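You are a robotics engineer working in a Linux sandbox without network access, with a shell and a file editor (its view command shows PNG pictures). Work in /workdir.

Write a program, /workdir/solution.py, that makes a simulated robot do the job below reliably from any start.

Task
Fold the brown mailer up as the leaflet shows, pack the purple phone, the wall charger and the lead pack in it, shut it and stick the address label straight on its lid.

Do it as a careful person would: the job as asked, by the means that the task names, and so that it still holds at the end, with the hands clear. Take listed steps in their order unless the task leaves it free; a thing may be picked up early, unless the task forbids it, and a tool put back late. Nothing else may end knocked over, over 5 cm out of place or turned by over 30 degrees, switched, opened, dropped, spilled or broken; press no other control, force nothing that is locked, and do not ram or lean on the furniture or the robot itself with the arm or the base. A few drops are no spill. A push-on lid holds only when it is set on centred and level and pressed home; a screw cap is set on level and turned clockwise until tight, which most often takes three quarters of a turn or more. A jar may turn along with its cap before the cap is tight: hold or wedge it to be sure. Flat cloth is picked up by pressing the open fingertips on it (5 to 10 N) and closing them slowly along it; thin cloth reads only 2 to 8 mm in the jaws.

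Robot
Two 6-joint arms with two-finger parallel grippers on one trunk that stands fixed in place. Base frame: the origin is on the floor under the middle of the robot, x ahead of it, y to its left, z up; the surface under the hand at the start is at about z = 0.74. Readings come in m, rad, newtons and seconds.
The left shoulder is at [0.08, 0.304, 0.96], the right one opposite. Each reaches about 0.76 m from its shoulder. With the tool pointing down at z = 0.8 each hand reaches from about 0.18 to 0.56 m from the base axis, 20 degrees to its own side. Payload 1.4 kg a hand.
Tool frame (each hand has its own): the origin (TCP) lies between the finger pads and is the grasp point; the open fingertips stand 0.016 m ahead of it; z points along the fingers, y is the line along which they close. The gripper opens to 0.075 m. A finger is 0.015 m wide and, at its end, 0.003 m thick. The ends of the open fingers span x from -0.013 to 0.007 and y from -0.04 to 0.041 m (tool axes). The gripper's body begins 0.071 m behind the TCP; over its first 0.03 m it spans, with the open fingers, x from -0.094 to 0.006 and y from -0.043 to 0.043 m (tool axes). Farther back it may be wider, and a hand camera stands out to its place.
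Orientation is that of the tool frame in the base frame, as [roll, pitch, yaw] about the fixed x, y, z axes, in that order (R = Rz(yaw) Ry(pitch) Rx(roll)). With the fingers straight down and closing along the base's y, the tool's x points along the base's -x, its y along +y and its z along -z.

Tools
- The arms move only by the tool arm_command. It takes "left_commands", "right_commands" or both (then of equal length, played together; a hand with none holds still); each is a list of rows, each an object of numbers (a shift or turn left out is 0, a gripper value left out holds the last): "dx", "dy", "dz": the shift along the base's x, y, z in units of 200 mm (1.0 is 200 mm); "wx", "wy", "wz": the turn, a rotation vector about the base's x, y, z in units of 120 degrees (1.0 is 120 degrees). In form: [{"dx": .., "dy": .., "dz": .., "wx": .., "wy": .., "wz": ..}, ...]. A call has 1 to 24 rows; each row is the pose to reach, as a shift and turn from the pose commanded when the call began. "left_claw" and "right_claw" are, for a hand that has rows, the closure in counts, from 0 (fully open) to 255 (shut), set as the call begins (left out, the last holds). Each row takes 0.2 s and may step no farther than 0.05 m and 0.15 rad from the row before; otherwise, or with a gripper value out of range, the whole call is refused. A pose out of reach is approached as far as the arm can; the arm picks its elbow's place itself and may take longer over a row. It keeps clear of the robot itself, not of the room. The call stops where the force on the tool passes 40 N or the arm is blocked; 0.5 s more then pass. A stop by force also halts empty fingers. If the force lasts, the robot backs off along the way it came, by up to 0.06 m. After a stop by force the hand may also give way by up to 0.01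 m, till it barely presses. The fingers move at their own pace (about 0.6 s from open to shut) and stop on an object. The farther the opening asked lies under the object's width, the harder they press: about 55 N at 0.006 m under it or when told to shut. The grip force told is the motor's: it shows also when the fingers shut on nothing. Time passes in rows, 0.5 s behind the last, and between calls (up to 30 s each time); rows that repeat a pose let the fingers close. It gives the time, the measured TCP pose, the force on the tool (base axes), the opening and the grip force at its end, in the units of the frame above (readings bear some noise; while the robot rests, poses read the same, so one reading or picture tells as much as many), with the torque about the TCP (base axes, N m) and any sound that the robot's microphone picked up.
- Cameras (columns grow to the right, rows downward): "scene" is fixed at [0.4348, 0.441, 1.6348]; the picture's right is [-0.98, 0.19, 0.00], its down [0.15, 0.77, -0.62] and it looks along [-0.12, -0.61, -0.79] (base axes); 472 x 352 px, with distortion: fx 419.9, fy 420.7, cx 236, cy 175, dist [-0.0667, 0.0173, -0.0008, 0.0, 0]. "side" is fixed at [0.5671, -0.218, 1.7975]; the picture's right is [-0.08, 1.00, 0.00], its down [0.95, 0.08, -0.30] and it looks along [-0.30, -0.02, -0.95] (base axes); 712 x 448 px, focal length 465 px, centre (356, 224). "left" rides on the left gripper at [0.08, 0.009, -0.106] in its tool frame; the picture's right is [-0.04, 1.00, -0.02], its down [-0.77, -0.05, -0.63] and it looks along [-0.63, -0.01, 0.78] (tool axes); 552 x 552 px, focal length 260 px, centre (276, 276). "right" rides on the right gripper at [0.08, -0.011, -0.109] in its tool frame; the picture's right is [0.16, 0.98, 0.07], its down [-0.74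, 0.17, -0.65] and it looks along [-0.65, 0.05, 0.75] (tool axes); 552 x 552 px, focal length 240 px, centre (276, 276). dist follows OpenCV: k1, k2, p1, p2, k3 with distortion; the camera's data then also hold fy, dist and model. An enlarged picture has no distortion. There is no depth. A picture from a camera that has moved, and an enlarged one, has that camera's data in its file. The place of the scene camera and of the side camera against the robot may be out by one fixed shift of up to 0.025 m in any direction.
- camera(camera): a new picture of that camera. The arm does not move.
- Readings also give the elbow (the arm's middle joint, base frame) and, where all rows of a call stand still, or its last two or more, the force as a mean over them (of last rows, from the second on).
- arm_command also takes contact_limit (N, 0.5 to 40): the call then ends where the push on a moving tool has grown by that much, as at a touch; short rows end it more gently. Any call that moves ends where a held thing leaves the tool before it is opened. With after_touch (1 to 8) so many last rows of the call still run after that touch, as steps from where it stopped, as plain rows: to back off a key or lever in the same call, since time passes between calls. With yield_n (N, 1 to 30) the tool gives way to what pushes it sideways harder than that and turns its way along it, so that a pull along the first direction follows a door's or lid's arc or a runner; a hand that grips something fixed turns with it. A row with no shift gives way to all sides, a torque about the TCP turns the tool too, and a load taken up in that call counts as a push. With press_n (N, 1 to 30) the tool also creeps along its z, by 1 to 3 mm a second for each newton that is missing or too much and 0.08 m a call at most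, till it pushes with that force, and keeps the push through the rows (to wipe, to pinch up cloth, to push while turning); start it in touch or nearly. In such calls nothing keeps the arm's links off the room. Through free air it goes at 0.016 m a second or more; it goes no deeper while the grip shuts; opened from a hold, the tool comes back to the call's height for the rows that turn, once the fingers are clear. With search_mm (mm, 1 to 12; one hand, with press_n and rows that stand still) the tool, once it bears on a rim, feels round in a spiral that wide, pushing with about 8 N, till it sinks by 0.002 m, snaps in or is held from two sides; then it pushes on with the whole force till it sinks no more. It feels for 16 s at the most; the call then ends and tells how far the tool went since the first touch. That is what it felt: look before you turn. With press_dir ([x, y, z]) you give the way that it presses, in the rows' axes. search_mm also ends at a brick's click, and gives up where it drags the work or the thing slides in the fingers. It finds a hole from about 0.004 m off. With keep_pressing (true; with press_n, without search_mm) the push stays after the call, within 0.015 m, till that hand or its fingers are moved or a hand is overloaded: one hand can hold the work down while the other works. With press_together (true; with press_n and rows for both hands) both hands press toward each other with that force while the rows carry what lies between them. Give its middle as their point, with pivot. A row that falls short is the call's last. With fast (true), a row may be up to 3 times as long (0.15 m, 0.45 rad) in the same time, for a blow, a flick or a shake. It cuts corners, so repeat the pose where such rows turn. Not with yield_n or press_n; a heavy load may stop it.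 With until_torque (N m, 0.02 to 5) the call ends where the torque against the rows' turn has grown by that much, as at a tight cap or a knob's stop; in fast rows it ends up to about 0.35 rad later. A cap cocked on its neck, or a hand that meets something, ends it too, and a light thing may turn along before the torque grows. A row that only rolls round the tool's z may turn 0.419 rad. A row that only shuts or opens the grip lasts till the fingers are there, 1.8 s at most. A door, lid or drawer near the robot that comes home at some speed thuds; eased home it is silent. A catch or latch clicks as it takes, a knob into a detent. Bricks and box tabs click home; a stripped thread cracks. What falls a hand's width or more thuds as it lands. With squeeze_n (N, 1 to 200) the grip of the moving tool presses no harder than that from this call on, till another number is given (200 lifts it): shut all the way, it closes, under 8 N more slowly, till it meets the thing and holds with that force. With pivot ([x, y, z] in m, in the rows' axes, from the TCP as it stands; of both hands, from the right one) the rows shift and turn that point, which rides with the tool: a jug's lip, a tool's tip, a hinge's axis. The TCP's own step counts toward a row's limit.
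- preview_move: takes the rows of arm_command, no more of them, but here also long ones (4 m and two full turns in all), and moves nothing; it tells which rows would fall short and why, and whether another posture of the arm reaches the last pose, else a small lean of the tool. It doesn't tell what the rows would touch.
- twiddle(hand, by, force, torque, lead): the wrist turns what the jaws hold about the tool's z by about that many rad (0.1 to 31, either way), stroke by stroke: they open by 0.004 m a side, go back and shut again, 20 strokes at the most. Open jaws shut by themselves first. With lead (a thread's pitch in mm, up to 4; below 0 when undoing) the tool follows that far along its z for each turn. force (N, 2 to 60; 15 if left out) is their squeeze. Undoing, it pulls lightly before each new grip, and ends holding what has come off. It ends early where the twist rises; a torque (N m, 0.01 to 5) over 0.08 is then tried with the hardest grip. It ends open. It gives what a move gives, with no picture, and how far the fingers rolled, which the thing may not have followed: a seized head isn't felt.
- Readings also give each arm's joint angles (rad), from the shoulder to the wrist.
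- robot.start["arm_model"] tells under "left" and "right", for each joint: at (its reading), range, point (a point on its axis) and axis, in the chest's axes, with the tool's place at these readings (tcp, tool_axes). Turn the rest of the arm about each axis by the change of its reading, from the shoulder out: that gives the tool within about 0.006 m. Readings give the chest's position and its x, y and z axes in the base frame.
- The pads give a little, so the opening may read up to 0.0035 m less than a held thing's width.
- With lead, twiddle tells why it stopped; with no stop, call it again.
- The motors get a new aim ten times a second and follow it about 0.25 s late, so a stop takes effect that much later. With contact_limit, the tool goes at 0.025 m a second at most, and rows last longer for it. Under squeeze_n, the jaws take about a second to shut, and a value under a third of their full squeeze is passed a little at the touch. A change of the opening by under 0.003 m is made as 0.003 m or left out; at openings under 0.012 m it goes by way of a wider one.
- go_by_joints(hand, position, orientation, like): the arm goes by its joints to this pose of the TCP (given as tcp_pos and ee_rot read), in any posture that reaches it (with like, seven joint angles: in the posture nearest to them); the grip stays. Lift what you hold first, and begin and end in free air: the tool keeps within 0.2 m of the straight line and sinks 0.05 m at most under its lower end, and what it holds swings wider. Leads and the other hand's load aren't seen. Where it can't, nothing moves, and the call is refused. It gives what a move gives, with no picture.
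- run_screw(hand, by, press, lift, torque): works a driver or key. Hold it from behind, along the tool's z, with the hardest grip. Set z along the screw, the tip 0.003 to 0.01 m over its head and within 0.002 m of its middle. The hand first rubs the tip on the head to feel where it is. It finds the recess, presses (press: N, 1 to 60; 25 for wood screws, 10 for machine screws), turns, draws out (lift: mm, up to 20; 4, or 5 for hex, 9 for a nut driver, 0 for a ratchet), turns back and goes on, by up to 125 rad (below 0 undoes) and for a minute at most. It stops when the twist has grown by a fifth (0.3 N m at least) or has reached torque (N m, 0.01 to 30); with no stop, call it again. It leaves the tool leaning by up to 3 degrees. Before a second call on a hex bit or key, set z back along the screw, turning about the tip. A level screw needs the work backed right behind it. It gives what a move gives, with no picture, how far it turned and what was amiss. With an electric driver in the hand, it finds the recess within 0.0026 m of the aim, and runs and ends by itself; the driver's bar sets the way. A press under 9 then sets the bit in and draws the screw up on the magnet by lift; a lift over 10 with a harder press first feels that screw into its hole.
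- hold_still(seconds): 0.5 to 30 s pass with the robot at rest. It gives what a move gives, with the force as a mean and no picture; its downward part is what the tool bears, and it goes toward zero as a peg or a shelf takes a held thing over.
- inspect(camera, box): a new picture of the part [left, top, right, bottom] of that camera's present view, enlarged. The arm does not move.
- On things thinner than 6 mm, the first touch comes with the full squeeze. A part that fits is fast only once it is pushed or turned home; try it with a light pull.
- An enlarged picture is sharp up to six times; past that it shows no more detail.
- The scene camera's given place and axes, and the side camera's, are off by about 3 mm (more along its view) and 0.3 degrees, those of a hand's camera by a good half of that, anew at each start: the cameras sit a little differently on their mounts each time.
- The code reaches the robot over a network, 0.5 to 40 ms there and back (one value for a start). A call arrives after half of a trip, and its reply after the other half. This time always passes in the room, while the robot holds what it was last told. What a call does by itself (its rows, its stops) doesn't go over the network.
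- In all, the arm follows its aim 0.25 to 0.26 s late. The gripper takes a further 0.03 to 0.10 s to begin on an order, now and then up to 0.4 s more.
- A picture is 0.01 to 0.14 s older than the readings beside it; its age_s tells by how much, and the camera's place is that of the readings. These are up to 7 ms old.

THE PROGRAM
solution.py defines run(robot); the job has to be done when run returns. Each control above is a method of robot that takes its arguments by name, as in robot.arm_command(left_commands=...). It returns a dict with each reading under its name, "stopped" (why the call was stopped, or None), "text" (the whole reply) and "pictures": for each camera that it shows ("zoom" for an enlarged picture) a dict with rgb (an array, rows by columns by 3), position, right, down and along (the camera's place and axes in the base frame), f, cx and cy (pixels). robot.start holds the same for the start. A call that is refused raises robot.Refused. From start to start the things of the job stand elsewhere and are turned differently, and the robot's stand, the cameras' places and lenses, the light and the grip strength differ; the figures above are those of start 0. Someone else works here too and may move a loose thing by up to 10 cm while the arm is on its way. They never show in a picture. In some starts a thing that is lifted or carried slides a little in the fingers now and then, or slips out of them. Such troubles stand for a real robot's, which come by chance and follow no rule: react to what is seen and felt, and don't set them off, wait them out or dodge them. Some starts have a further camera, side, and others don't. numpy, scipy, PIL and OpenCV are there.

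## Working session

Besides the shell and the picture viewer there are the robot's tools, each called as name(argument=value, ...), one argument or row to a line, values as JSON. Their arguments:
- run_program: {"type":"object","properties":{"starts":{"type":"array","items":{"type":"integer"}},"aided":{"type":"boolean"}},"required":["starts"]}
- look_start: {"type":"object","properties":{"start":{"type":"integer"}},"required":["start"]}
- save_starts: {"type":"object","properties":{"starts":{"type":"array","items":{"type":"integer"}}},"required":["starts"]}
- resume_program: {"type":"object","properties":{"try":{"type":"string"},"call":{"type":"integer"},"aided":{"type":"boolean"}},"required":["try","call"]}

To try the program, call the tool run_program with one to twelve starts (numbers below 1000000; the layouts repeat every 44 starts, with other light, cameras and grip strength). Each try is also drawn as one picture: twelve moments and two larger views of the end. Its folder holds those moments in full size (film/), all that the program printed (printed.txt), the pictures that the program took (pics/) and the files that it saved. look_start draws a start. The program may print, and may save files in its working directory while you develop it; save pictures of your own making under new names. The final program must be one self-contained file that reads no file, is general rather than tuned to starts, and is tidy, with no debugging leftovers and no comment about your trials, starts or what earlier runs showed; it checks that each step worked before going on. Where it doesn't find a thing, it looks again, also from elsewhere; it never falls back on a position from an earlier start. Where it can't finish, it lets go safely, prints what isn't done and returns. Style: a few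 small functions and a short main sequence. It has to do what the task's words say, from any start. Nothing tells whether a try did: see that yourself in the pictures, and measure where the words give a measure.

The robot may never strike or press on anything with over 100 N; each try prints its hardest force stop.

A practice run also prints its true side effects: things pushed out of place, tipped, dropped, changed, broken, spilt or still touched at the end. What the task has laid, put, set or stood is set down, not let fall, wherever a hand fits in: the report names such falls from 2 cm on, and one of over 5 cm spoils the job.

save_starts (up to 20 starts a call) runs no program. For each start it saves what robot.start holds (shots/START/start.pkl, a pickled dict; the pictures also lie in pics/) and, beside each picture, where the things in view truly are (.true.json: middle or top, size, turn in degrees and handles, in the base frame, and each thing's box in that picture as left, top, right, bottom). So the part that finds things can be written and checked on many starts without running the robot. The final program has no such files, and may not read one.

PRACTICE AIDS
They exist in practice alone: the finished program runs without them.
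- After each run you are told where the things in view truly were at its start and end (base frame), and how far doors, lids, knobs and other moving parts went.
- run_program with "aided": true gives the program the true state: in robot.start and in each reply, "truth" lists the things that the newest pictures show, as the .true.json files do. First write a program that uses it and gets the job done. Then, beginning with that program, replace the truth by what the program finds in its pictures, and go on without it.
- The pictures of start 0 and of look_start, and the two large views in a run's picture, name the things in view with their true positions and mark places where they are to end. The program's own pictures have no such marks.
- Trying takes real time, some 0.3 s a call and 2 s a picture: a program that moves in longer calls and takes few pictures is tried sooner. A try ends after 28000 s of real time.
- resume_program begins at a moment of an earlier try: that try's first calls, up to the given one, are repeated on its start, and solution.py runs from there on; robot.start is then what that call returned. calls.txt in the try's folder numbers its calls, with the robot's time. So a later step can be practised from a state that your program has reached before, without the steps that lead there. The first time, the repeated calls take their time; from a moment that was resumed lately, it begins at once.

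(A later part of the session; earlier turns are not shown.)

run_program(
  starts=[317,315,348,338,310,333,326,318],
  aided=true,
)

```text
start 317: the program ran to its end; ended at 1352 s after 1012 calls; force stops 0; side effects: none; picture: runs/107_start317/film.png
truly, at the start (base frame, m): brown mailer middle [0.357, 0.018, 0.745], turned -107.0 degrees; purple phone middle [0.411, 0.258, 0.753], turned -94.0 degrees; brown mailer inside top [0.361, 0.017, 0.746], turned -107.0 degrees; wall charger middle [0.671, 0.123, 0.752], turned 64.0 degrees; lead pack middle [0.581, 0.159, 0.752], turned -170.0 degrees; address label middle [0.462, -0.362, 0.819], turned -66.0 degrees; brown mailer right wall top middle [0.311, -0.13, 0.745], turned to -0.0 degrees (shut 90.0, open 0.0); brown mailer right outer wall middle [0.321, -0.098, 0.745], turned to -0.0 degrees (shut 90.0, open 0.0); brown mailer right inner wall middle [0.301, -0.161, 0.745], turned to -0.0 degrees (shut 90.0, open 0.0); brown mailer right front ear middle [0.242, -0.064, 0.745], turned to -0.0 degrees (shut 90.0, open 0.0); brown mailer right back ear middle [0.405, -0.115, 0.745], turned to -0.0 degrees (shut 90.0, open 0.0); brown mailer front wall middle [0.274, 0.044, 0.745], turned to 0.0 degrees (shut 90.0, open 0.0); brown mailer back wall middle [0.44, -0.007, 0.745], turned to -0.0 degrees (shut 90.0, open 0.0); brown mailer right lid wing middle [0.492, -0.134, 0.745], turned to 0.0 degrees (shut 90.0, open 0.0); brown mailer lid middle [0.522, -0.033, 0.745], turned to -0.0 degrees (shut 90.0, open 0.0); label feeder middle [0.499, -0.346, 0.782], turned -66.0 degrees
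truly, at the end (base frame, m): brown mailer middle [0.367, 0.028, 0.745], turned -86.0 degrees; purple phone middle [0.364, 0.022, 0.754], turned 5.0 degrees; brown mailer inside top [0.371, 0.028, 0.746], turned -86.0 degrees; wall charger middle [0.366, 0.033, 0.785], turned 95.0 degrees; lead pack middle [0.366, 0.029, 0.769], turned 95.0 degrees; address label middle [0.372, -0.003, 0.807], turned -90.0 degrees; blue phone plug middle [0.34, -0.524, 0.749], turned -104.0 degrees; blue lead middle [0.229, -0.525, 0.747]; label feeder middle [0.499, -0.346, 0.782], turned -66.0 degrees; blue usb plug middle [0.327, -0.578, 0.749], turned -104.0 degrees; black banana plug middle [0.315, -0.635, 0.75], turned -104.0 degrees; brown mailer left wall top middle [0.361, 0.116, 0.807], turned to 88.3 degrees (shut 90.0, open 0.0); black lead middle [0.2, -0.635, 0.747]; brown mailer left front ear middle [0.33, 0.114, 0.775], turned to 89.5 degrees (shut 90.0, open 0.0); brown mailer left outer wall middle [0.361, 0.119, 0.777], turned to 89.6 degrees (shut 90.0, open 0.0); brown mailer left inner wall middle [0.362, 0.113, 0.777], turned to 91.0 degrees (shut 90.0, open 0.0)
truly, parts that move: brown mailer right wall top turns from 90 (shut) to 0 (open) degrees: -0 at the start, -0 to 103.9 on the way, 87.6 at the end; brown mailer right outer wall turns from 90 (shut) to 0 (open) degrees: -0 at the start, -0 to 90.4 on the way, 89.6 at the end; brown mailer right inner wall turns from 90 (shut) to 0 (open) degrees: -0 at the start, -0 to 105.4 on the way, 92.4 at the end; brown mailer right front ear turns from 90 (shut) to 0 (open) degrees: -0 at the start, -12.6 to 152.9 on the way, 89.5 at the end; brown mailer right back ear turns from 90 (shut) to 0 (open) degrees: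 -0 at the start, -5.6 to 151 on the way, 89.5 at the end; brown mailer front wall turns from 90 (shut) to 0 (open) degrees: 0 at the start, 0 to 146.9 on the way, 89.3 at the end; brown mailer back wall turns from 90 (shut) to 0 (open) degrees: -0 at the start, -2.4 to 148.2 on the way, 91.1 at the end; brown mailer right lid wing turns from 90 (shut) to 0 (open) degrees: 0 at the start, -1.5 to 152.3 on the way, 88.5 at the end

start 315: the program ran to its end; ended at 900 s after 676 calls; force stops 0; side effects: none; picture: runs/107_start315/film.png
truly, at the start (base frame, m): brown mailer middle [0.337, -0.04, 0.744], turned -91.0 degrees; purple phone middle [0.314, 0.276, 0.751], turned 97.0 degrees; brown mailer inside top [0.341, -0.04, 0.745], turned -91.0 degrees; wall charger middle [0.659, 0.084, 0.751], turned -99.0 degrees; lead pack middle [0.471, 0.199, 0.751], turned 118.0 degrees; address label middle [0.534, -0.292, 0.818], turned -99.0 degrees; brown mailer left wall top middle [0.339, 0.116, 0.744], turned to 0.0 degrees (shut 90.0, open 0.0); brown mailer left outer wall middle [0.339, 0.082, 0.744], turned to -0.0 degrees (shut 90.0, open 0.0); brown mailer left inner wall middle [0.34, 0.148, 0.744], turned to 0.0 degrees (shut 90.0, open 0.0); brown mailer left front ear middle [0.253, 0.075, 0.744], turned to -0.0 degrees (shut 90.0, open 0.0); brown mailer left back ear middle [0.424, 0.072, 0.744], turned to 0.0 degrees (shut 90.0, open 0.0); brown mailer front wall middle [0.25, -0.038, 0.744], turned to 0.0 degrees (shut 90.0, open 0.0); brown mailer right front ear middle [0.25, -0.152, 0.744], turned to -0.0 degrees (shut 90.0, open 0.0); brown mailer back wall middle [0.424, -0.041, 0.744], turned to -0.0 degrees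 (shut 90.0, open 0.0); brown mailer right outer wall middle [0.335, -0.162, 0.744], turned to -0.0 degrees (shut 90.0, open 0.0); brown mailer right wall top middle [0.335, -0.195, 0.744], turned to 0.0 degrees (shut 90.0, open 0.0)
truly, at the end (base frame, m): brown mailer middle [0.369, -0.023, 0.744], turned -80.0 degrees; purple phone middle [0.243, 0.255, 0.751], turned -2.0 degrees; brown mailer inside top [0.373, -0.023, 0.745], turned -80.0 degrees; wall charger middle [0.23, -0.298, 0.751], turned -92.0 degrees; lead pack middle [0.495, 0.263, 0.751], turned -91.0 degrees; address label middle [0.534, -0.292, 0.818], turned -99.0 degrees; brown mailer left inner wall middle [0.347, 0.1, 0.827], turned to 14.0 degrees (shut 90.0, open 0.0); brown mailer left lid wing middle [0.441, 0.097, 0.857], turned to 1.1 degrees (shut 90.0, open 0.0); brown mailer right front ear middle [0.331, -0.145, 0.774], turned to -1.2 degrees (shut 90.0, open 0.0); brown mailer left wall top middle [0.346, 0.105, 0.795], turned to 34.9 degrees (shut 90.0, open 0.0); brown mailer right lid wing middle [0.477, -0.112, 0.857], turned to 1.5 degrees (shut 90.0, open 0.0); brown mailer right inner wall middle [0.402, -0.209, 0.746], turned to 1.2 degrees (shut 90.0, open 0.0); brown mailer right wall top middle [0.396, -0.176, 0.745], turned to 1.2 degrees (shut 90.0, open 0.0); brown mailer left outer wall middle [0.35, 0.085, 0.769], turned to 50.9 degrees (shut 90.0, open 0.0); brown mailer left front ear middle [0.321, 0.058, 0.776], turned to 88.4 degrees (shut 90.0, open 0.0); brown mailer right outer wall middle [0.39, -0.144, 0.745], turned to 0.3 degrees (shut 90.0, open 0.0)
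truly, parts that move: brown mailer left wall top turns from 90 (shut) to 0 (open) degrees: 0 at the start, 0 to 63.6 on the way, 34.9 at the end; brown mailer left outer wall turns from 90 (shut) to 0 (open) degrees: -0 at the start, -0.2 to 90.4 on the way, 50.9 at the end; brown mailer left inner wall turns from 90 (shut) to 0 (open) degrees: 0 at the start, 0 to 28.5 on the way, 14 at the end; brown mailer left front ear turns from 90 (shut) to 0 (open) degrees: -0 at the start, -14.3 to 154.3 on the way, 88.4 at the end; brown mailer left back ear turns from 90 (shut) to 0 (open) degrees: 0 at the start, -26.2 to 144.8 on the way, 83 at the end; brown mailer front wall turns from 90 (shut) to 0 (open) degrees: 0 at the start, 0 to 147.8 on the way, 85.8 at the end; brown mailer right front ear turns from 90 (shut) to 0 (open) degrees: -0 at the start, -14.3 to -0 on the way, -1.2 at the end; brown mailer back wall turns from 90 (shut) to 0 (open) degrees: -0 at the start, -2.6 to 148.1 on the way, 72 at the end

start 348: the program ran to its end; ended at 544 s after 320 calls; force stops 0; side effects: none; picture: runs/107_start348/film.png
truly, at the start (base frame, m): brown mailer middle [0.374, 0.041, 0.748], turned -127.0 degrees; purple phone middle [0.696, 0.045, 0.754], turned 129.0 degrees; brown mailer inside top [0.377, 0.038, 0.749], turned -127.0 degrees; wall charger middle [0.576, 0.111, 0.755], turned 49.0 degrees; lead pack middle [0.729, 0.158, 0.755], turned -86.0 degrees; address label middle [0.51, -0.4, 0.822], turned -110.0 degrees; brown mailer right wall top middle [0.281, -0.084, 0.748], turned to 0.0 degrees (shut 90.0, open 0.0); brown mailer right inner wall middle [0.262, -0.11, 0.748], turned to 0.0 degrees (shut 90.0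, open 0.0); brown mailer right outer wall middle [0.301, -0.057, 0.748], turned to -0.0 degrees (shut 90.0, open 0.0); brown mailer right back ear middle [0.375, -0.101, 0.748], turned to 0.0 degrees (shut 90.0, open 0.0); brown mailer right front ear middle [0.238, 0.001, 0.748], turned to -0.0 degrees (shut 90.0, open 0.0); brown mailer right lid wing middle [0.45, -0.148, 0.748], turned to 0.0 degrees (shut 90.0, open 0.0); brown mailer back wall middle [0.444, -0.011, 0.748], turned to -0.0 degrees (shut 90.0, open 0.0); brown mailer lid middle [0.513, -0.063, 0.748], turned to -0.0 degrees (shut 90.0, open 0.0); brown mailer front wall middle [0.305, 0.093, 0.748], turned to 0.0 degrees (shut 90.0, open 0.0); brown mailer tuck flap middle [0.579, -0.112, 0.748], turned to -0.0 degrees (shut 90.0, open 0.0)
truly, at the end (base frame, m): brown mailer middle [0.374, 0.041, 0.748], turned -127.0 degrees; purple phone middle [0.696, 0.045, 0.754], turned 129.0 degrees; brown mailer inside top [0.377, 0.038, 0.749], turned -127.0 degrees; wall charger middle [0.576, 0.111, 0.755], turned 49.0 degrees; lead pack middle [0.729, 0.158, 0.755], turned -86.0 degrees; address label middle [0.51, -0.4, 0.822], turned -110.0 degrees; brown mailer left front ear middle [0.374, 0.183, 0.748], turned to -0.0 degrees (shut 90.0, open 0.0); brown mailer right inner wall middle [0.262, -0.11, 0.748], turned to 0.0 degrees (shut 90.0, open 0.0); brown mailer front wall middle [0.305, 0.093, 0.748], turned to 0.0 degrees (shut 90.0, open 0.0); brown mailer right wall top middle [0.281, -0.084, 0.748], turned to 0.0 degrees (shut 90.0, open 0.0); brown mailer left outer wall middle [0.447, 0.139, 0.748], turned to -0.0 degrees (shut 90.0, open 0.0); brown mailer right back ear middle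 [0.375, -0.101, 0.748], turned to 0.0 degrees (shut 90.0, open 0.0); brown mailer left wall top middle [0.467, 0.165, 0.748], turned to 0.0 degrees (shut 90.0, open 0.0); brown mailer left inner wall middle [0.487, 0.192, 0.748], turned to 0.0 degrees (shut 90.0, open 0.0); brown mailer right lid wing middle [0.45, -0.148, 0.748], turned to 0.0 degrees (shut 90.0, open 0.0); brown mailer right outer wall middle [0.301, -0.057, 0.748], turned to -0.0 degrees (shut 90.0, open 0.0)
truly, parts that move: brown mailer right wall top turns from 90 (shut) to 0 (open) degrees: 0 at the start, 0 to 0 on the way, 0 at the end; brown mailer right inner wall turns from 90 (shut) to 0 (open) degrees: 0 at the start, 0 to 0 on the way, 0 at the end; brown mailer right outer wall turns from 90 (shut) to 0 (open) degrees: -0 at the start, -0 to -0 on the way, -0 at the end; brown mailer right back ear turns from 90 (shut) to 0 (open) degrees: 0 at the start, 0 to 0 on the way, 0 at the end; brown mailer right front ear turns from 90 (shut) to 0 (open) degrees: -0 at the start, -0 to -0 on the way, -0 at the end; brown mailer right lid wing turns from 90 (shut) to 0 (open) degrees: 0 at the start, 0 to 0 on the way, 0 at the end; brown mailer back wall turns from 90 (shut) to 0 (open) degrees: -0 at the start, -0 to -0 on the way, -0 at the end; brown mailer lid turns from 90 (shut) to 0 (open) degrees: -0 at the start, -0 to -0 on the way, -0 at the end

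start 338: the program ran to its end; ended at 788 s after 549 calls; force stops 0; side effects: none; picture: runs/107_start338/film.png
truly, at the start (base frame, m): brown mailer middle [0.235, 0.097, 0.74], turned -80.0 degrees; purple phone middle [0.491, 0.331, 0.746], turned -79.0 degrees; brown mailer inside top [0.239, 0.098, 0.741], turned -80.0 degrees; wall charger middle [0.25, 0.412, 0.747], turned 158.0 degrees; lead pack middle [0.392, 0.44, 0.747], turned 106.0 degrees; address label middle [0.402, -0.199, 0.814], turned -60.0 degrees; brown mailer right outer wall middle [0.256, -0.023, 0.74], turned to -0.0 degrees (shut 90.0, open 0.0); brown mailer right wall top middle [0.262, -0.056, 0.74], turned to 0.0 degrees (shut 90.0, open 0.0); brown mailer right back ear middle [0.339, 0.001, 0.74], turned to 0.0 degrees (shut 90.0, open 0.0); brown mailer right inner wall middle [0.268, -0.088, 0.74], turned to 0.0 degrees (shut 90.0, open 0.0); brown mailer right front ear middle [0.171, -0.029, 0.74], turned to -0.0 degrees (shut 90.0, open 0.0); brown mailer back wall middle [0.321, 0.112, 0.74], turned to -0.0 degrees (shut 90.0, open 0.0); brown mailer right lid wing middle [0.425, 0.023, 0.74], turned to 0.0 degrees (shut 90.0, open 0.0); brown mailer front wall middle [0.15, 0.082, 0.74], turned to -0.0 degrees (shut 90.0, open 0.0); brown mailer left inner wall middle [0.203, 0.282, 0.74], turned to 0.0 degrees (shut 90.0, open 0.0); brown mailer lid middle [0.406, 0.127, 0.74], turned to -0.0 degrees (shut 90.0, open 0.0)
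truly, at the end (base frame, m): brown mailer middle [0.441, 0.199, 0.74], turned -92.0 degrees; purple phone middle [0.499, 0.46, 0.746], turned -138.0 degrees; brown mailer inside top [0.445, 0.199, 0.741], turned -92.0 degrees; wall charger middle [0.25, 0.413, 0.747], turned 157.0 degrees; lead pack middle [0.391, 0.44, 0.747], turned 106.0 degrees; address label middle [0.402, -0.199, 0.814], turned -60.0 degrees; brown mailer tuck flap middle [0.504, 0.197, 0.939], turned to 0.1 degrees (shut 90.0, open 0.0); brown mailer left wall top middle [0.444, 0.288, 0.803], turned to 73.6 degrees (shut 90.0, open 0.0); brown mailer lid middle [0.502, 0.197, 0.857], turned to 0.4 degrees (shut 90.0, open 0.0); brown mailer left lid wing middle [0.509, 0.302, 0.858], turned to -8.0 degrees (shut 90.0, open 0.0); brown mailer front wall middle [0.383, 0.201, 0.77], turned to 85.6 degrees (shut 90.0, open 0.0); label feeder middle [0.436, -0.178, 0.776], turned -60.0 degrees; brown mailer left inner wall middle [0.444, 0.284, 0.773], turned to 104.1 degrees (shut 90.0, open 0.0); brown mailer left outer wall middle [0.444, 0.29, 0.771], turned to 89.6 degrees (shut 90.0, open 0.0); brown mailer right lid wing middle [0.498, 0.091, 0.858], turned to -1.1 degrees (shut 90.0, open 0.0); brown mailer left back ear middle [0.477, 0.286, 0.77], turned to 89.5 degrees (shut 90.0, open 0.0)
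truly, parts that move: brown mailer right outer wall turns from 90 (shut) to 0 (open) degrees: -0 at the start, -0 to 1.9 on the way, 0.1 at the end; brown mailer right wall top turns from 90 (shut) to 0 (open) degrees: 0 at the start, -0.1 to 2.4 on the way, 1.1 at the end; brown mailer right back ear turns from 90 (shut) to 0 (open) degrees: 0 at the start, -4.9 to 0.5 on the way, -2.3 at the end; brown mailer right inner wall turns from 90 (shut) to 0 (open) degrees: 0 at the start, -0.1 to 2.1 on the way, 1.1 at the end; brown mailer right front ear turns from 90 (shut) to 0 (open) degrees: -0 at the start, -12.1 to -0 on the way, -1.1 at the end; brown mailer back wall turns from 90 (shut) to 0 (open) degrees: -0 at the start, -0.8 to 147.7 on the way, 87.6 at the end; brown mailer right lid wing turns from 90 (shut) to 0 (open) degrees: 0 at the start, -1.6 to 1.4 on the way, -1.1 at the end; brown mailer front wall turns from 90 (shut) to 0 (open) degrees: -0 at the start, -0 to 146.7 on the way, 85.6 at the end

start 310: the program ran to its end; ended at 1011 s after 729 calls; force stops 1, the hardest at 40 N; side effects: none; picture: runs/107_start310/film.png
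truly, at the start (base frame, m): brown mailer middle [0.379, -0.238, 0.732], turned 95.0 degrees; purple phone middle [0.589, -0.012, 0.739], turned -70.0 degrees; brown mailer inside top [0.375, -0.238, 0.733], turned 95.0 degrees; wall charger middle [0.444, 0.086, 0.739], turned -133.0 degrees; lead pack middle [0.618, 0.102, 0.739], turned 90.0 degrees; address label middle [0.372, -0.549, 0.806], turned -76.0 degrees; brown mailer back wall middle [0.292, -0.245, 0.732], turned to -0.0 degrees (shut 90.0, open 0.0); brown mailer lid middle [0.207, -0.252, 0.732], turned to -0.0 degrees (shut 90.0, open 0.0); brown mailer left back ear middle [0.303, -0.358, 0.732], turned to 0.0 degrees (shut 90.0, open 0.0); brown mailer right back ear middle [0.285, -0.132, 0.732], turned to 0.0 degrees (shut 90.0, open 0.0); brown mailer left outer wall middle [0.389, -0.36, 0.732], turned to -0.0 degrees (shut 90.0, open 0.0); brown mailer right outer wall middle [0.37, -0.116, 0.732], turned to -0.0 degrees (shut 90.0, open 0.0); brown mailer left lid wing middle [0.214, -0.357, 0.732], turned to 0.0 degrees (shut 90.0, open 0.0); brown mailer right lid wing middle [0.197, -0.146, 0.732], turned to 0.0 degrees (shut 90.0, open 0.0); brown mailer front wall middle [0.465, -0.231, 0.732], turned to 0.0 degrees (shut 90.0, open 0.0); brown mailer left wall top middle [0.391, -0.393, 0.732], turned to 0.0 degrees (shut 90.0, open 0.0)
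truly, at the end (base frame, m): brown mailer middle [0.391, -0.02, 0.732], turned -94.0 degrees; purple phone middle [0.379, -0.023, 0.741], turned 179.0 degrees; brown mailer inside top [0.395, -0.02, 0.733], turned -94.0 degrees; wall charger middle [0.377, -0.032, 0.772], turned -97.0 degrees; lead pack middle [0.379, -0.023, 0.756], turned 102.0 degrees; address label middle [0.389, -0.049, 0.794], turned -90.0 degrees; label feeder middle [0.411, -0.539, 0.769], turned -76.0 degrees; brown mailer right wall top middle [0.385, -0.109, 0.794], turned to 88.6 degrees (shut 90.0, open 0.0); blue phone plug middle [0.379, -0.654, 0.736], turned -96.0 degrees; blue lead middle [0.269, -0.671, 0.734]; brown mailer right front ear middle [0.353, -0.106, 0.762], turned to 89.5 degrees (shut 90.0, open 0.0); brown mailer right outer wall middle [0.385, -0.111, 0.764], turned to 89.6 degrees (shut 90.0, open 0.0); brown mailer right inner wall middle [0.385, -0.106, 0.764], turned to 90.7 degrees (shut 90.0, open 0.0); brown mailer right lid wing middle [0.385, -0.1, 0.769], turned to 96.5 degrees (shut 90.0, open 0.0); brown mailer left wall top middle [0.397, 0.069, 0.795], turned to 87.9 degrees (shut 90.0, open 0.0); brown mailer right back ear middle [0.416, -0.111, 0.761], turned to 89.5 degrees (shut 90.0, open 0.0)
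truly, parts that move: brown mailer back wall turns from 90 (shut) to 0 (open) degrees: -0 at the start, -0.4 to 147.8 on the way, 91.2 at the end; brown mailer lid turns from 90 (shut) to 0 (open) degrees: -0 at the start, -30.3 to 91 on the way, 91 at the end; brown mailer left back ear turns from 90 (shut) to 0 (open) degrees: 0 at the start, -26.2 to 146.5 on the way, 89.5 at the end; brown mailer right back ear turns from 90 (shut) to 0 (open) degrees: 0 at the start, -5 to 153.6 on the way, 89.5 at the end; brown mailer left outer wall turns from 90 (shut) to 0 (open) degrees: -0 at the start, -0.1 to 90.4 on the way, 89.6 at the end; brown mailer right outer wall turns from 90 (shut) to 0 (open) degrees: -0 at the start, -0 to 90.4 on the way, 89.6 at the end; brown mailer left lid wing turns from 90 (shut) to 0 (open) degrees: 0 at the start, 0 to 167 on the way, 94.4 at the end; brown mailer right lid wing turns from 90 (shut) to 0 (open) degrees: 0 at the start, -2.1 to 168.8 on the way, 96.5 at the end

start 333: the program ran to its end; ended at 1159 s after 796 calls; force stops 1, the hardest at 41 N; side effects: none; picture: runs/107_start333/film.png
truly, at the start (base frame, m): brown mailer middle [0.416, 0.07, 0.736], turned 99.0 degrees; purple phone middle [0.259, 0.31, 0.743], turned 102.0 degrees; brown mailer inside top [0.412, 0.069, 0.737], turned 99.0 degrees; wall charger middle [0.274, 0.222, 0.743], turned -39.0 degrees; lead pack middle [0.522, 0.292, 0.743], turned 155.0 degrees; address label middle [0.4, -0.265, 0.81], turned -104.0 degrees; brown mailer left lid wing middle [0.261, -0.062, 0.736], turned to 0.0 degrees (shut 90.0, open 0.0); brown mailer right back ear middle [0.314, 0.168, 0.736], turned to 0.0 degrees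 (shut 90.0, open 0.0); brown mailer right inner wall middle [0.387, 0.256, 0.736], turned to 0.0 degrees (shut 90.0, open 0.0); brown mailer right wall top middle [0.392, 0.223, 0.736], turned to 0.0 degrees (shut 90.0, open 0.0); brown mailer left back ear middle [0.35, -0.055, 0.736], turned to 0.0 degrees (shut 90.0, open 0.0); brown mailer lid middle [0.246, 0.043, 0.736], turned to -0.0 degrees (shut 90.0, open 0.0); brown mailer right outer wall middle [0.397, 0.19, 0.736], turned to -0.0 degrees (shut 90.0, open 0.0); brown mailer right lid wing middle [0.228, 0.147, 0.736], turned to 0.0 degrees (shut 90.0, open 0.0); brown mailer back wall middle [0.33, 0.056, 0.736], turned to -0.0 degrees (shut 90.0, open 0.0); brown mailer tuck flap middle [0.164, 0.03, 0.736], turned to -0.0 degrees (shut 90.0, open 0.0)
truly, at the end (base frame, m): brown mailer middle [0.373, 0.005, 0.736], turned -87.0 degrees; purple phone middle [0.368, 0.004, 0.745], turned 4.0 degrees; brown mailer inside top [0.377, 0.006, 0.737], turned -87.0 degrees; wall charger middle [0.369, 0.014, 0.776], turned 91.0 degrees; lead pack middle [0.368, 0.01, 0.76], turned 93.0 degrees; address label middle [0.377, -0.026, 0.798], turned -87.0 degrees; blue lead middle [0.315, -0.522, 0.737]; label feeder middle [0.439, -0.275, 0.773], turned -104.0 degrees; blue phone plug middle [0.421, -0.49, 0.739], turned -88.0 degrees; blue usb plug middle [0.424, -0.546, 0.74], turned -88.0 degrees; black lead middle [0.317, -0.636, 0.737]; black banana plug middle [0.428, -0.604, 0.741], turned -88.0 degrees; brown mailer left wall top middle [0.368, 0.094, 0.798], turned to 87.1 degrees (shut 90.0, open 0.0); brown mailer right wall top middle [0.378, -0.083, 0.798], turned to 88.9 degrees (shut 90.0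, open 0.0); brown mailer left front ear middle [0.336, 0.092, 0.766], turned to 89.5 degrees (shut 90.0, open 0.0); brown mailer left outer wall middle [0.367, 0.096, 0.767], turned to 89.6 degrees (shut 90.0, open 0.0)
truly, parts that move: brown mailer left lid wing turns from 90 (shut) to 0 (open) degrees: 0 at the start, -1 to 160 on the way, 90.1 at the end; brown mailer right back ear turns from 90 (shut) to 0 (open) degrees: 0 at the start, -4.2 to 152.7 on the way, 89.5 at the end; brown mailer right inner wall turns from 90 (shut) to 0 (open) degrees: 0 at the start, 0 to 107.2 on the way, 90.4 at the end; brown mailer right wall top turns from 90 (shut) to 0 (open) degrees: 0 at the start, -0.1 to 104 on the way, 88.9 at the end; brown mailer left back ear turns from 90 (shut) to 0 (open) degrees: 0 at the start, -26.7 to 146 on the way, 89.5 at the end; brown mailer lid turns from 90 (shut) to 0 (open) degrees: -0 at the start, -29 to 91 on the way, 91 at the end; brown mailer right outer wall turns from 90 (shut) to 0 (open) degrees: -0 at the start, -0 to 90.4 on the way, 89.6 at the end; brown mailer right lid wing turns from 90 (shut) to 0 (open) degrees: 0 at the start, -2.1 to 168 on the way, 95 at the end

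start 326: the program ran to its end; ended at 1228 s after 852 calls; force stops 0; side effects: none; picture: runs/107_start326/film.png
truly, at the start (base frame, m): brown mailer middle [0.302, -0.148, 0.743], turned -86.0 degrees; purple phone middle [0.491, 0.089, 0.749], turned -121.0 degrees; brown mailer inside top [0.306, -0.148, 0.744], turned -86.0 degrees; wall charger middle [0.359, 0.212, 0.75], turned -44.0 degrees; lead pack middle [0.525, 0.219, 0.75], turned 143.0 degrees; address label middle [0.524, -0.438, 0.817], turned -47.0 degrees; brown mailer right outer wall middle [0.312, -0.27, 0.743], turned to -0.0 degrees (shut 90.0, open 0.0); brown mailer right back ear middle [0.396, -0.254, 0.743], turned to 0.0 degrees (shut 90.0, open 0.0); brown mailer back wall middle [0.389, -0.141, 0.743], turned to -0.0 degrees (shut 90.0, open 0.0); brown mailer right wall top middle [0.314, -0.303, 0.743], turned to 0.0 degrees (shut 90.0, open 0.0); brown mailer right front ear middle [0.226, -0.268, 0.743], turned to -0.0 degrees (shut 90.0, open 0.0); brown mailer right inner wall middle [0.317, -0.336, 0.743], turned to 0.0 degrees (shut 90.0, open 0.0); brown mailer front wall middle [0.216, -0.155, 0.743], turned to 0.0 degrees (shut 90.0, open 0.0); brown mailer right lid wing middle [0.484, -0.24, 0.743], turned to 0.0 degrees (shut 90.0, open 0.0); brown mailer lid middle [0.474, -0.135, 0.743], turned to -0.0 degrees (shut 90.0, open 0.0); brown mailer left back ear middle [0.378, -0.029, 0.743], turned to 0.0 degrees (shut 90.0, open 0.0)
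truly, at the end (base frame, m): brown mailer middle [0.372, 0.013, 0.743], turned -93.0 degrees; purple phone middle [0.36, 0.013, 0.751], turned -7.0 degrees; brown mailer inside top [0.376, 0.012, 0.744], turned -93.0 degrees; wall charger middle [0.365, 0.021, 0.783], turned 82.0 degrees; lead pack middle [0.365, 0.012, 0.767], turned -92.0 degrees; address label middle [0.379, -0.017, 0.805], turned -84.0 degrees; blue phone plug middle [0.402, -0.581, 0.746], turned -87.0 degrees; label feeder middle [0.553, -0.411, 0.779], turned -47.0 degrees; blue lead middle [0.296, -0.615, 0.744]; blue usb plug middle [0.405, -0.637, 0.746], turned -87.0 degrees; brown mailer left wall top middle [0.376, 0.101, 0.805], turned to 88.3 degrees (shut 90.0, open 0.0); brown mailer right wall top middle [0.367, -0.076, 0.805], turned to 88.7 degrees (shut 90.0, open 0.0); brown mailer left front ear middle [0.345, 0.103, 0.773], turned to 89.5 degrees (shut 90.0, open 0.0); brown mailer left outer wall middle [0.376, 0.103, 0.774], turned to 89.6 degrees (shut 90.0, open 0.0); brown mailer right front ear middle [0.336, -0.074, 0.773], turned to 89.5 degrees (shut 90.0, open 0.0); brown mailer right outer wall middle [0.367, -0.078, 0.774], turned to 89.6 degrees (shut 90.0, open 0.0)
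truly, parts that move: brown mailer right outer wall turns from 90 (shut) to 0 (open) degrees: -0 at the start, -0 to 90.4 on the way, 89.6 at the end; brown mailer right back ear turns from 90 (shut) to 0 (open) degrees: 0 at the start, -4.7 to 153.1 on the way, 89.5 at the end; brown mailer back wall turns from 90 (shut) to 0 (open) degrees: -0 at the start, -0 to 147.7 on the way, 91.1 at the end; brown mailer right wall top turns from 90 (shut) to 0 (open) degrees: 0 at the start, -0.2 to 103 on the way, 88.7 at the end; brown mailer right front ear turns from 90 (shut) to 0 (open) degrees: -0 at the start, -10.6 to 153.4 on the way, 89.5 at the end; brown mailer right inner wall turns from 90 (shut) to 0 (open) degrees: 0 at the start, 0 to 108.5 on the way, 90.6 at the end; brown mailer front wall turns from 90 (shut) to 0 (open) degrees: 0 at the start, 0 to 146.1 on the way, 89.3 at the end; brown mailer right lid wing turns from 90 (shut) to 0 (open) degrees: 0 at the start, -1.2 to 163.7 on the way, 95.6 at the end

start 318: the program ran to its end; ended at 1033 s after 756 calls; force stops 0; side effects: none; picture: runs/107_start318/film.png
truly, at the start (base frame, m): brown mailer middle [0.32, 0.075, 0.743], turned -48.0 degrees; purple phone middle [0.35, 0.418, 0.75], turned 109.0 degrees; brown mailer inside top [0.323, 0.078, 0.744], turned -48.0 degrees; wall charger middle [0.212, 0.356, 0.75], turned -58.0 degrees; lead pack middle [0.545, 0.36, 0.75], turned -84.0 degrees; address label middle [0.38, -0.252, 0.817], turned -74.0 degrees; brown mailer front wall middle [0.256, 0.016, 0.743], turned to 0.0 degrees (shut 90.0, open 0.0); brown mailer right front ear middle [0.334, -0.066, 0.743], turned to -0.0 degrees (shut 90.0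, open 0.0); brown mailer right outer wall middle [0.403, -0.015, 0.743], turned to -0.0 degrees (shut 90.0, open 0.0); brown mailer left front ear middle [0.181, 0.101, 0.743], turned to -0.0 degrees (shut 90.0, open 0.0); brown mailer right wall top middle [0.425, -0.04, 0.743], turned to 0.0 degrees (shut 90.0, open 0.0); brown mailer left outer wall middle [0.238, 0.165, 0.743], turned to -0.0 degrees (shut 90.0, open 0.0); brown mailer left lid wing middle [0.378, 0.27, 0.743], turned to 0.0 degrees (shut 90.0, open 0.0); brown mailer back wall middle [0.385, 0.134, 0.743], turned to -0.0 degrees (shut 90.0, open 0.0); brown mailer right inner wall middle [0.447, -0.064, 0.743], turned to 0.0 degrees (shut 90.0, open 0.0); brown mailer left back ear middle [0.307, 0.216, 0.743], turned to 0.0 degrees (shut 90.0, open 0.0)
truly, at the end (base frame, m): brown mailer middle [0.378, 0.004, 0.743], turned -98.0 degrees; purple phone middle [0.369, 0.009, 0.752], turned -12.0 degrees; brown mailer inside top [0.382, 0.004, 0.744], turned -98.0 degrees; wall charger middle [0.368, 0.004, 0.783], turned -102.0 degrees; lead pack middle [0.37, 0.011, 0.767], turned -101.0 degrees; address label middle [0.376, -0.027, 0.804], turned -93.0 degrees; blue lead middle [0.368, -0.421, 0.744]; black lead middle [0.383, -0.534, 0.744]; label feeder middle [0.418, -0.241, 0.78], turned -74.0 degrees; blue phone plug middle [0.471, -0.378, 0.746], turned -82.0 degrees; blue usb plug middle [0.479, -0.433, 0.747], turned -82.0 degrees; black banana plug middle [0.489, -0.49, 0.748], turned -82.0 degrees; black banana plug middle [0.497, -0.546, 0.748], turned -82.0 degrees; brown mailer left wall top middle [0.391, 0.092, 0.805], turned to 88.0 degrees (shut 90.0, open 0.0); brown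 mailer left front ear middle [0.36, 0.096, 0.773], turned to 89.5 degrees (shut 90.0, open 0.0); brown mailer right wall top middle [0.365, -0.084, 0.805], turned to 89.6 degrees (shut 90.0, open 0.0)
truly, parts that move: brown mailer front wall turns from 90 (shut) to 0 (open) degrees: 0 at the start, 0 to 147.9 on the way, 89.2 at the end; brown mailer right front ear turns from 90 (shut) to 0 (open) degrees: -0 at the start, -14.5 to 154.1 on the way, 89.5 at the end; brown mailer right outer wall turns from 90 (shut) to 0 (open) degrees: -0 at the start, -0.8 to 90.4 on the way, 89.6 at the end; brown mailer left front ear turns from 90 (shut) to 0 (open) degrees: -0 at the start, -14.5 to 151.8 on the way, 89.5 at the end; brown mailer right wall top turns from 90 (shut) to 0 (open) degrees: 0 at the start, 0 to 104 on the way, 89.6 at the end; brown mailer left outer wall turns from 90 (shut) to 0 (open) degrees: -0 at the start, -0.1 to 90.4 on the way, 89.6 at the end; brown mailer left lid wing turns from 90 (shut) to 0 (open) degrees: 0 at the start, -14.1 to 167.1 on the way, 96.9 at the end; brown mailer back wall turns from 90 (shut) to 0 (open) degrees: -0 at the start, -0.7 to 147.3 on the way, 91.2 at the end
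```

```bash
cd /workdir; cat > sum <<'E'
#!/bin/bash
/workdir/last | sed -E 's/(raise_fron|raise_back|fold_left_|fold_right|place_for_|fold_wings|fold_tuck|shut_lid|stick_labe)#/\1~/g; s/raise_fron~/F/g; s/raise_back~/B/g; s/fold_left_~/L/g; s/fold_right~/R/g; s/place_for_~/p/g; s/fold_wings~/W/g; s/fold_tuck~/T/g; s/shut_lid~/S/g; s/stick_labe~/lab/g' | awk '{k=$0; gsub(/[0-9]+/,"",k); if(/^##/)delete c; if(c[k]++<2 || /^##|^END/)print}' | cut -c1-200
E
chmod +x sum; ./sum
```

```text
## 107_start310: prep#58 F258 B313 L407 R484 p487 pack#548 p548 W604 T626 S659 lab721 JOBS#721 
T raise_front_wall 135 stopped in row 21 (right hand): the force on the tool passed its limit at 40 N
END t1011 phone 4 -12 9 -87 | pack 4 -12 24 -164 | charg 13 -13 40 -3 | label 29 0 62 4 | 89 91 91 89 90 90 90 90 96 94 90 90 89 88 91 92
## 107_start315: prep#58 F250 B300 F371 B371 F432 B432 F493 B493 F554 B554 F615 B615 JOBS#676 
NEAR 356 hold_back/take_back_3 -5
NEAR 361 hold_back/take_back_4 -7
T fold_left_side 362 the fingers missed the card
NEAR 366 achieve/let_go4 -10
NEAR 367 achieve/let_go4 -10
NEAR 368 achieve/let_go4 4
T fold_left_side 424 the fingers missed the card
NEAR 430 achieve/let_go4 2
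GAVE UP folding the mailer
END t900 phone -296 -76 7 78 | pack -260 174 7 -11 | charg 247 -185 7 -12 | label 294 116 74 -19 | 86 72 1 0 -1 88 -5 83 2 1 0 51 1 35 1 14
## 107_start317: prep#58 F271 B326 F449 B449 F498 B498 F547 B547 F596 B596 L692 R765 p774 pack#833 p833 W888 T910 S943 lab1004 JOBS#1004 
T fold_left_side 439 the left side wall did not click in
T fold_left_side 490 the left side wall did not click in
END t1351 phone 6 -3 9 91 | pack -1 -1 24 -179 | charg -5 -1 40 -179 | label 31 3 62 -4 | 89 91 91 89 90 90 90 90 88 100 90 90 88 88 92 91
## 107_start318: prep#58 F216 B261 L374 R456 p465 pack#559 p559 W634 T656 S689 lab748 JOBS#748 
  ! the left forearm leant on something, up to 6 N
  ! the left forearm leant on something, up to 6 N
END t1032 phone -4 -10 9 86 | pack -6 -9 24 -3 | charg 1 -10 40 -4 | label 31 2 61 5 | 89 91 91 89 90 90 90 90 97 97 90 90 90 88 90 91
## 107_start326: prep#59 F370 B420 L526 R601 p604 pack#673 p673 W728 T750 S783 lab844 JOBS#844 
END t1227 phone 1 -12 8 86 | pack 1 -7 24 1 | charg -8 -7 40 175 | label 30 9 62 9 | 89 91 91 89 90 90 90 90 96 98 90 90 89 88 91 91
## 107_start333: prep#58 F333 B383 L488 R568 p577 pack#638 p638 W675 T697 S730 lab788 JOBS#788 
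T raise_front_wall 113 stopped in row 6 (left hand): the force on the tool passed its limit at 41 N
NEAR 446 hold_back/take_back_3 8
NEAR 451 hold_back/take_back_4 7
END t1158 phone 1 -5 9 91 | pack -5 -5 24 180 | charg -9 -4 40 178 | label 31 2 62 0 | 89 91 91 89 90 90 90 90 95 90 90 90 89 87 90 93
## 107_start338: prep#58 F215 B265 JOBS#549 
  ! the left forearm leant on something, up to 5 N
T fold_left_side 379 the left side wall did not click in
not found: lead pack
not found: lead pack
GAVE UP folding the mailer
END t788 phone -263 49 6 -46 | pack -239 -58 7 -162 | charg -207 -198 7 -111 | label 399 -25 74 32 | 86 88 0 0 -1 90 -2 90 -1 -8 0 90 1 74 1 104
## 107_start348: JOBS#320 
T calibrate_on_blank 48 the arms could not be calibrated
T calibrate_on_blank 101 the arms could not be calibrated
GAVE UP finding the things
END t544 phone -197 255 6 -104 | pack -307 213 7 41 | charg -177 119 7 176 | label 270 374 74 17 | 0 -0 -0 -0 -0 -0 0 0 0 0 -0 -0 0 0 0 0
```

```bash
cd /workdir && ./last 315 345 363 107 | cut -c1-130; echo; ./last 317 385 441 107 | cut -c1-130 | grep -v click_in[567]; echo;  ./last 338 340 380 107 | cut -c1-130 | grep -v 'click_in[567]'; grep ^cal runs/107_start348/log.txt
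```

```text
#346 lift_side_14 LOOK43 [371 -6 -86] : e-0 0 0 lbe-10 q0.76 ~
#347 steer5 [381 6 -88] li=25 |l g66/0 f0 0 -1 p-84 7 72|r g1/58 f0 1 -1 p54 -56 46
#351 steer8 LOOK44 [381 6 -88] : e1 -0 -1 lbe-10 q0.81 ~
#352 hold_back_4 |r g1/58 f1 0 1 p54 -56 45
#353 hold_back_4 |r g31/0 f-1 0 -2 p55 -55 46
#354 hold_back_4 |r g31/0 f0 -1 0 p92 -53 77
NEAR 356 hold_back/take_back_3 -5
#356 take_back_3 go [381 5 -88] F=89 |r g51/0 f-1 -1 0 p148 87 86
#360 take_back_3 LOOK45 [381 5 -88] : e0 0 -1 lbe-11 li+4 q0.78 ~
NEAR 361 hold_back/take_back_4 -7
#361 take_back_4 |r g51/0 f-9 1 -2 p145 89 63
#362 take_back_5 |r g0/40 f-8 1 -1 p145 89 62
TROUBLE in fold_left_side 362 Trouble: the fingers missed the card
#363 let_go4 [382 5 -88] |l g66/0 f0 0 0 p-85 7 72

#387 take_back_3 LOOK48 [384 44 -84] : e-0 0 -0 q0.79 ~
#388 take_back_4 [383 45 -83] |r g50/0 f0 1 0 p119 64 31
#389 take_back_5 [384 45 -83] |r g1/58 f0 0 0 p118 68 31
#390 hold_back_8 [378 45 -84] rbe=-1 lbe=90 |r g1/58 f-1 2 -5 p119 55 32
#394 hold_back_9 LOOK49 [378 45 -84] : e1 0 -1 lfe-4 lbe+5 lt+5 q0.69 ~B90
#395 hold_back_8 |r g1/58 f0 0 -5 p119 55 33
#399 hold_back_9 LOOK50 [378 45 -84] : e1 0 -1 lfe-5 lbe+5 lt+5 q0.73 ~B90
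#400 hold_back_8 [377 46 -85] |r g1/58 f0 0 -5 p118 56 32
#404 hold_back_9 LOOK51 [377 46 -85] : e0 0 -1 lfe-8 lbe+5 lt+4 q0.76 ~B88
#405 roll_in8 [375 47 -86] lo=88 lt=93 |l g50/0 f0 1 -3 p-69 -1 43
#406 roll_in8 lt=100 li=35 |l g50/0 f0 0 -1 p-72 2 27
#407 roll_in8 lo=90 lt=103 li=42 |l g35/1 f-1 1 -2 p-74 3 25
#408 roll_in8 [375 46 -86] li=52 |l g27/1 f0 1 -2 p-80 4 24
 ! stopped in row 4 (left hand): the held thing left the tool
#410 roll_in8 [378 46 -87] lt=78 li=92 |l g17/0 f0 -2 3 p-87 3 26
#411 roll_in8 [377 46 -87] lt=74 li=104 |l g9/1 f0 -1 1 p-88 2 26
#412 roll_in9 [377 45 -86] lt=70 li=110 |l g6/26 f0 0 0 p-88 3 26
#413 roll_in10 lt=76 li=105 |l g7/36 f-1 -2 -1 p-90 3 26
#414 roll_in11 [378 47 -87] |l g12/0 f0 -1 1 p-90 -5 20
#415 roll_in12 |l g12/0 f0 0 0 p-89 -5 21
#416 roll_in12 |l g30/0 f0 0 1 p-90 -5 21
#417 roll_in12 |l g30/0 f0 1 -2 p-88 -6 21
#418 roll_in13 |l g30/0 f0 0 0 p-87 -2 90
#422 roll_in14 LOOK52 [378 47 -87] : e1 -0 -1 lfe-7 lbe+6 lt+14 li-8 q0.74 ~B87
#427 click_in8 |l g0/45 f0 0 1 p-86 -8 90
#431 click_in8 |l g0/44 f0 0 1 p-86 4 89
#435 click_in8 |l g0/44 f0 0 0 p-86 -22 90
#439 click_in8 |l g0/44 f0 0 0 p-87 -8 89
TROUBLE in fold_left_side 439 Trouble: the left side wall did not click in
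#440 let_go4 |l g0/45 f0 0 -1 p-87 -8 90
#441 let_go4 |l g30/0 f0 0 -1 p-84 -6 91

#342 hold_back_9 LOOK42 [442 188 -91] : e-1 -0 0 lfe-5 lbe+7 rt+5 lt-6 ri-7 li+6 q0.74 ~B88
#343 roll_in8 [441 190 -91] F=86 lt=102 li=14 |l g50/0 f-1 2 -4 p-67 -5 41
#344 roll_in8 [440 191 -92] li=29 |l g50/0 f0 1 -3 p-68 -3 25
#345 roll_in8 [440 191 -91] li=42 |l g35/0 f0 2 -4 p-76 -1 23
#346 roll_in8 [441 190 -91] li=55 |l g26/2 f0 3 -4 p-82 -2 23
 ! stopped in row 4 (left hand): the held thing left the tool
#348 roll_in8 [442 189 -91] lfe=91 lbe=93 lt=84 li=85 |l g16/4 f0 0 1 p-86 -1 24
 ! stopped in row 2 (left hand): the held thing left the tool
#350 roll_in8 [441 191 -92] lbe=90 lt=74 li=105 |l g9/1 f0 -1 2 p-89 -2 24
#351 roll_in9 li=109 |l g6/29 f0 -1 2 p-89 -2 24
#352 roll_in10 [441 188 -91] li=106 |l g7/35 f-1 -2 0 p-89 -2 23
#353 roll_in11 [439 192 -91] |l g14/0 f1 -1 2 p-86 -4 18
#354 roll_in12 |l g14/0 f0 -1 1 p-86 -3 19
#355 roll_in12 |l g30/0 f0 0 -1 p-86 -3 19
#356 roll_in12 |l g30/0 f0 0 1 p-86 -4 18
#357 roll_in13 [438 192 -92] |l g30/0 f0 0 0 p-84 2 89
#361 roll_in14 LOOK43 [438 192 -92] : e-1 -0 0 lbe+8 lo+5 rt+7 lt+19 ri-8 li-18 q0.69 ~B88
#367 click_in8 |l g0/38 f0 0 -1 p-84 -10 90
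 ! the left forearm leant on something, up to 5 N
#371 click_in8 [438 194 -92] |l g0/38 f0 0 0 p-85 -2 89
#375 click_in8 |l g0/38 f0 0 0 p-85 -26 89
#379 click_in8 |l g0/39 f0 0 0 p-86 -9 90
TROUBLE in fold_left_side 379 Trouble: the left side wall did not click in
#380 let_go4 |l g0/38 f0 0 -1 p-85 -10 89
cal 9 1.3 1.8 W [-16.7  -0.4   8.5]
cal 9 1.0 1.5 W [-16.8  -0.7   8.7]
cal 9 1.1 1.4 W [-16.7  -0.9   8.7]
cal 9 1.0 1.7 W [-16.7  -0.5   8.5]
cal 9 1.2 1.4 W [-16.5  -0.9   8.6]
cal 9 1.2 1.5 W [-16.7  -0.7   8.4]
```

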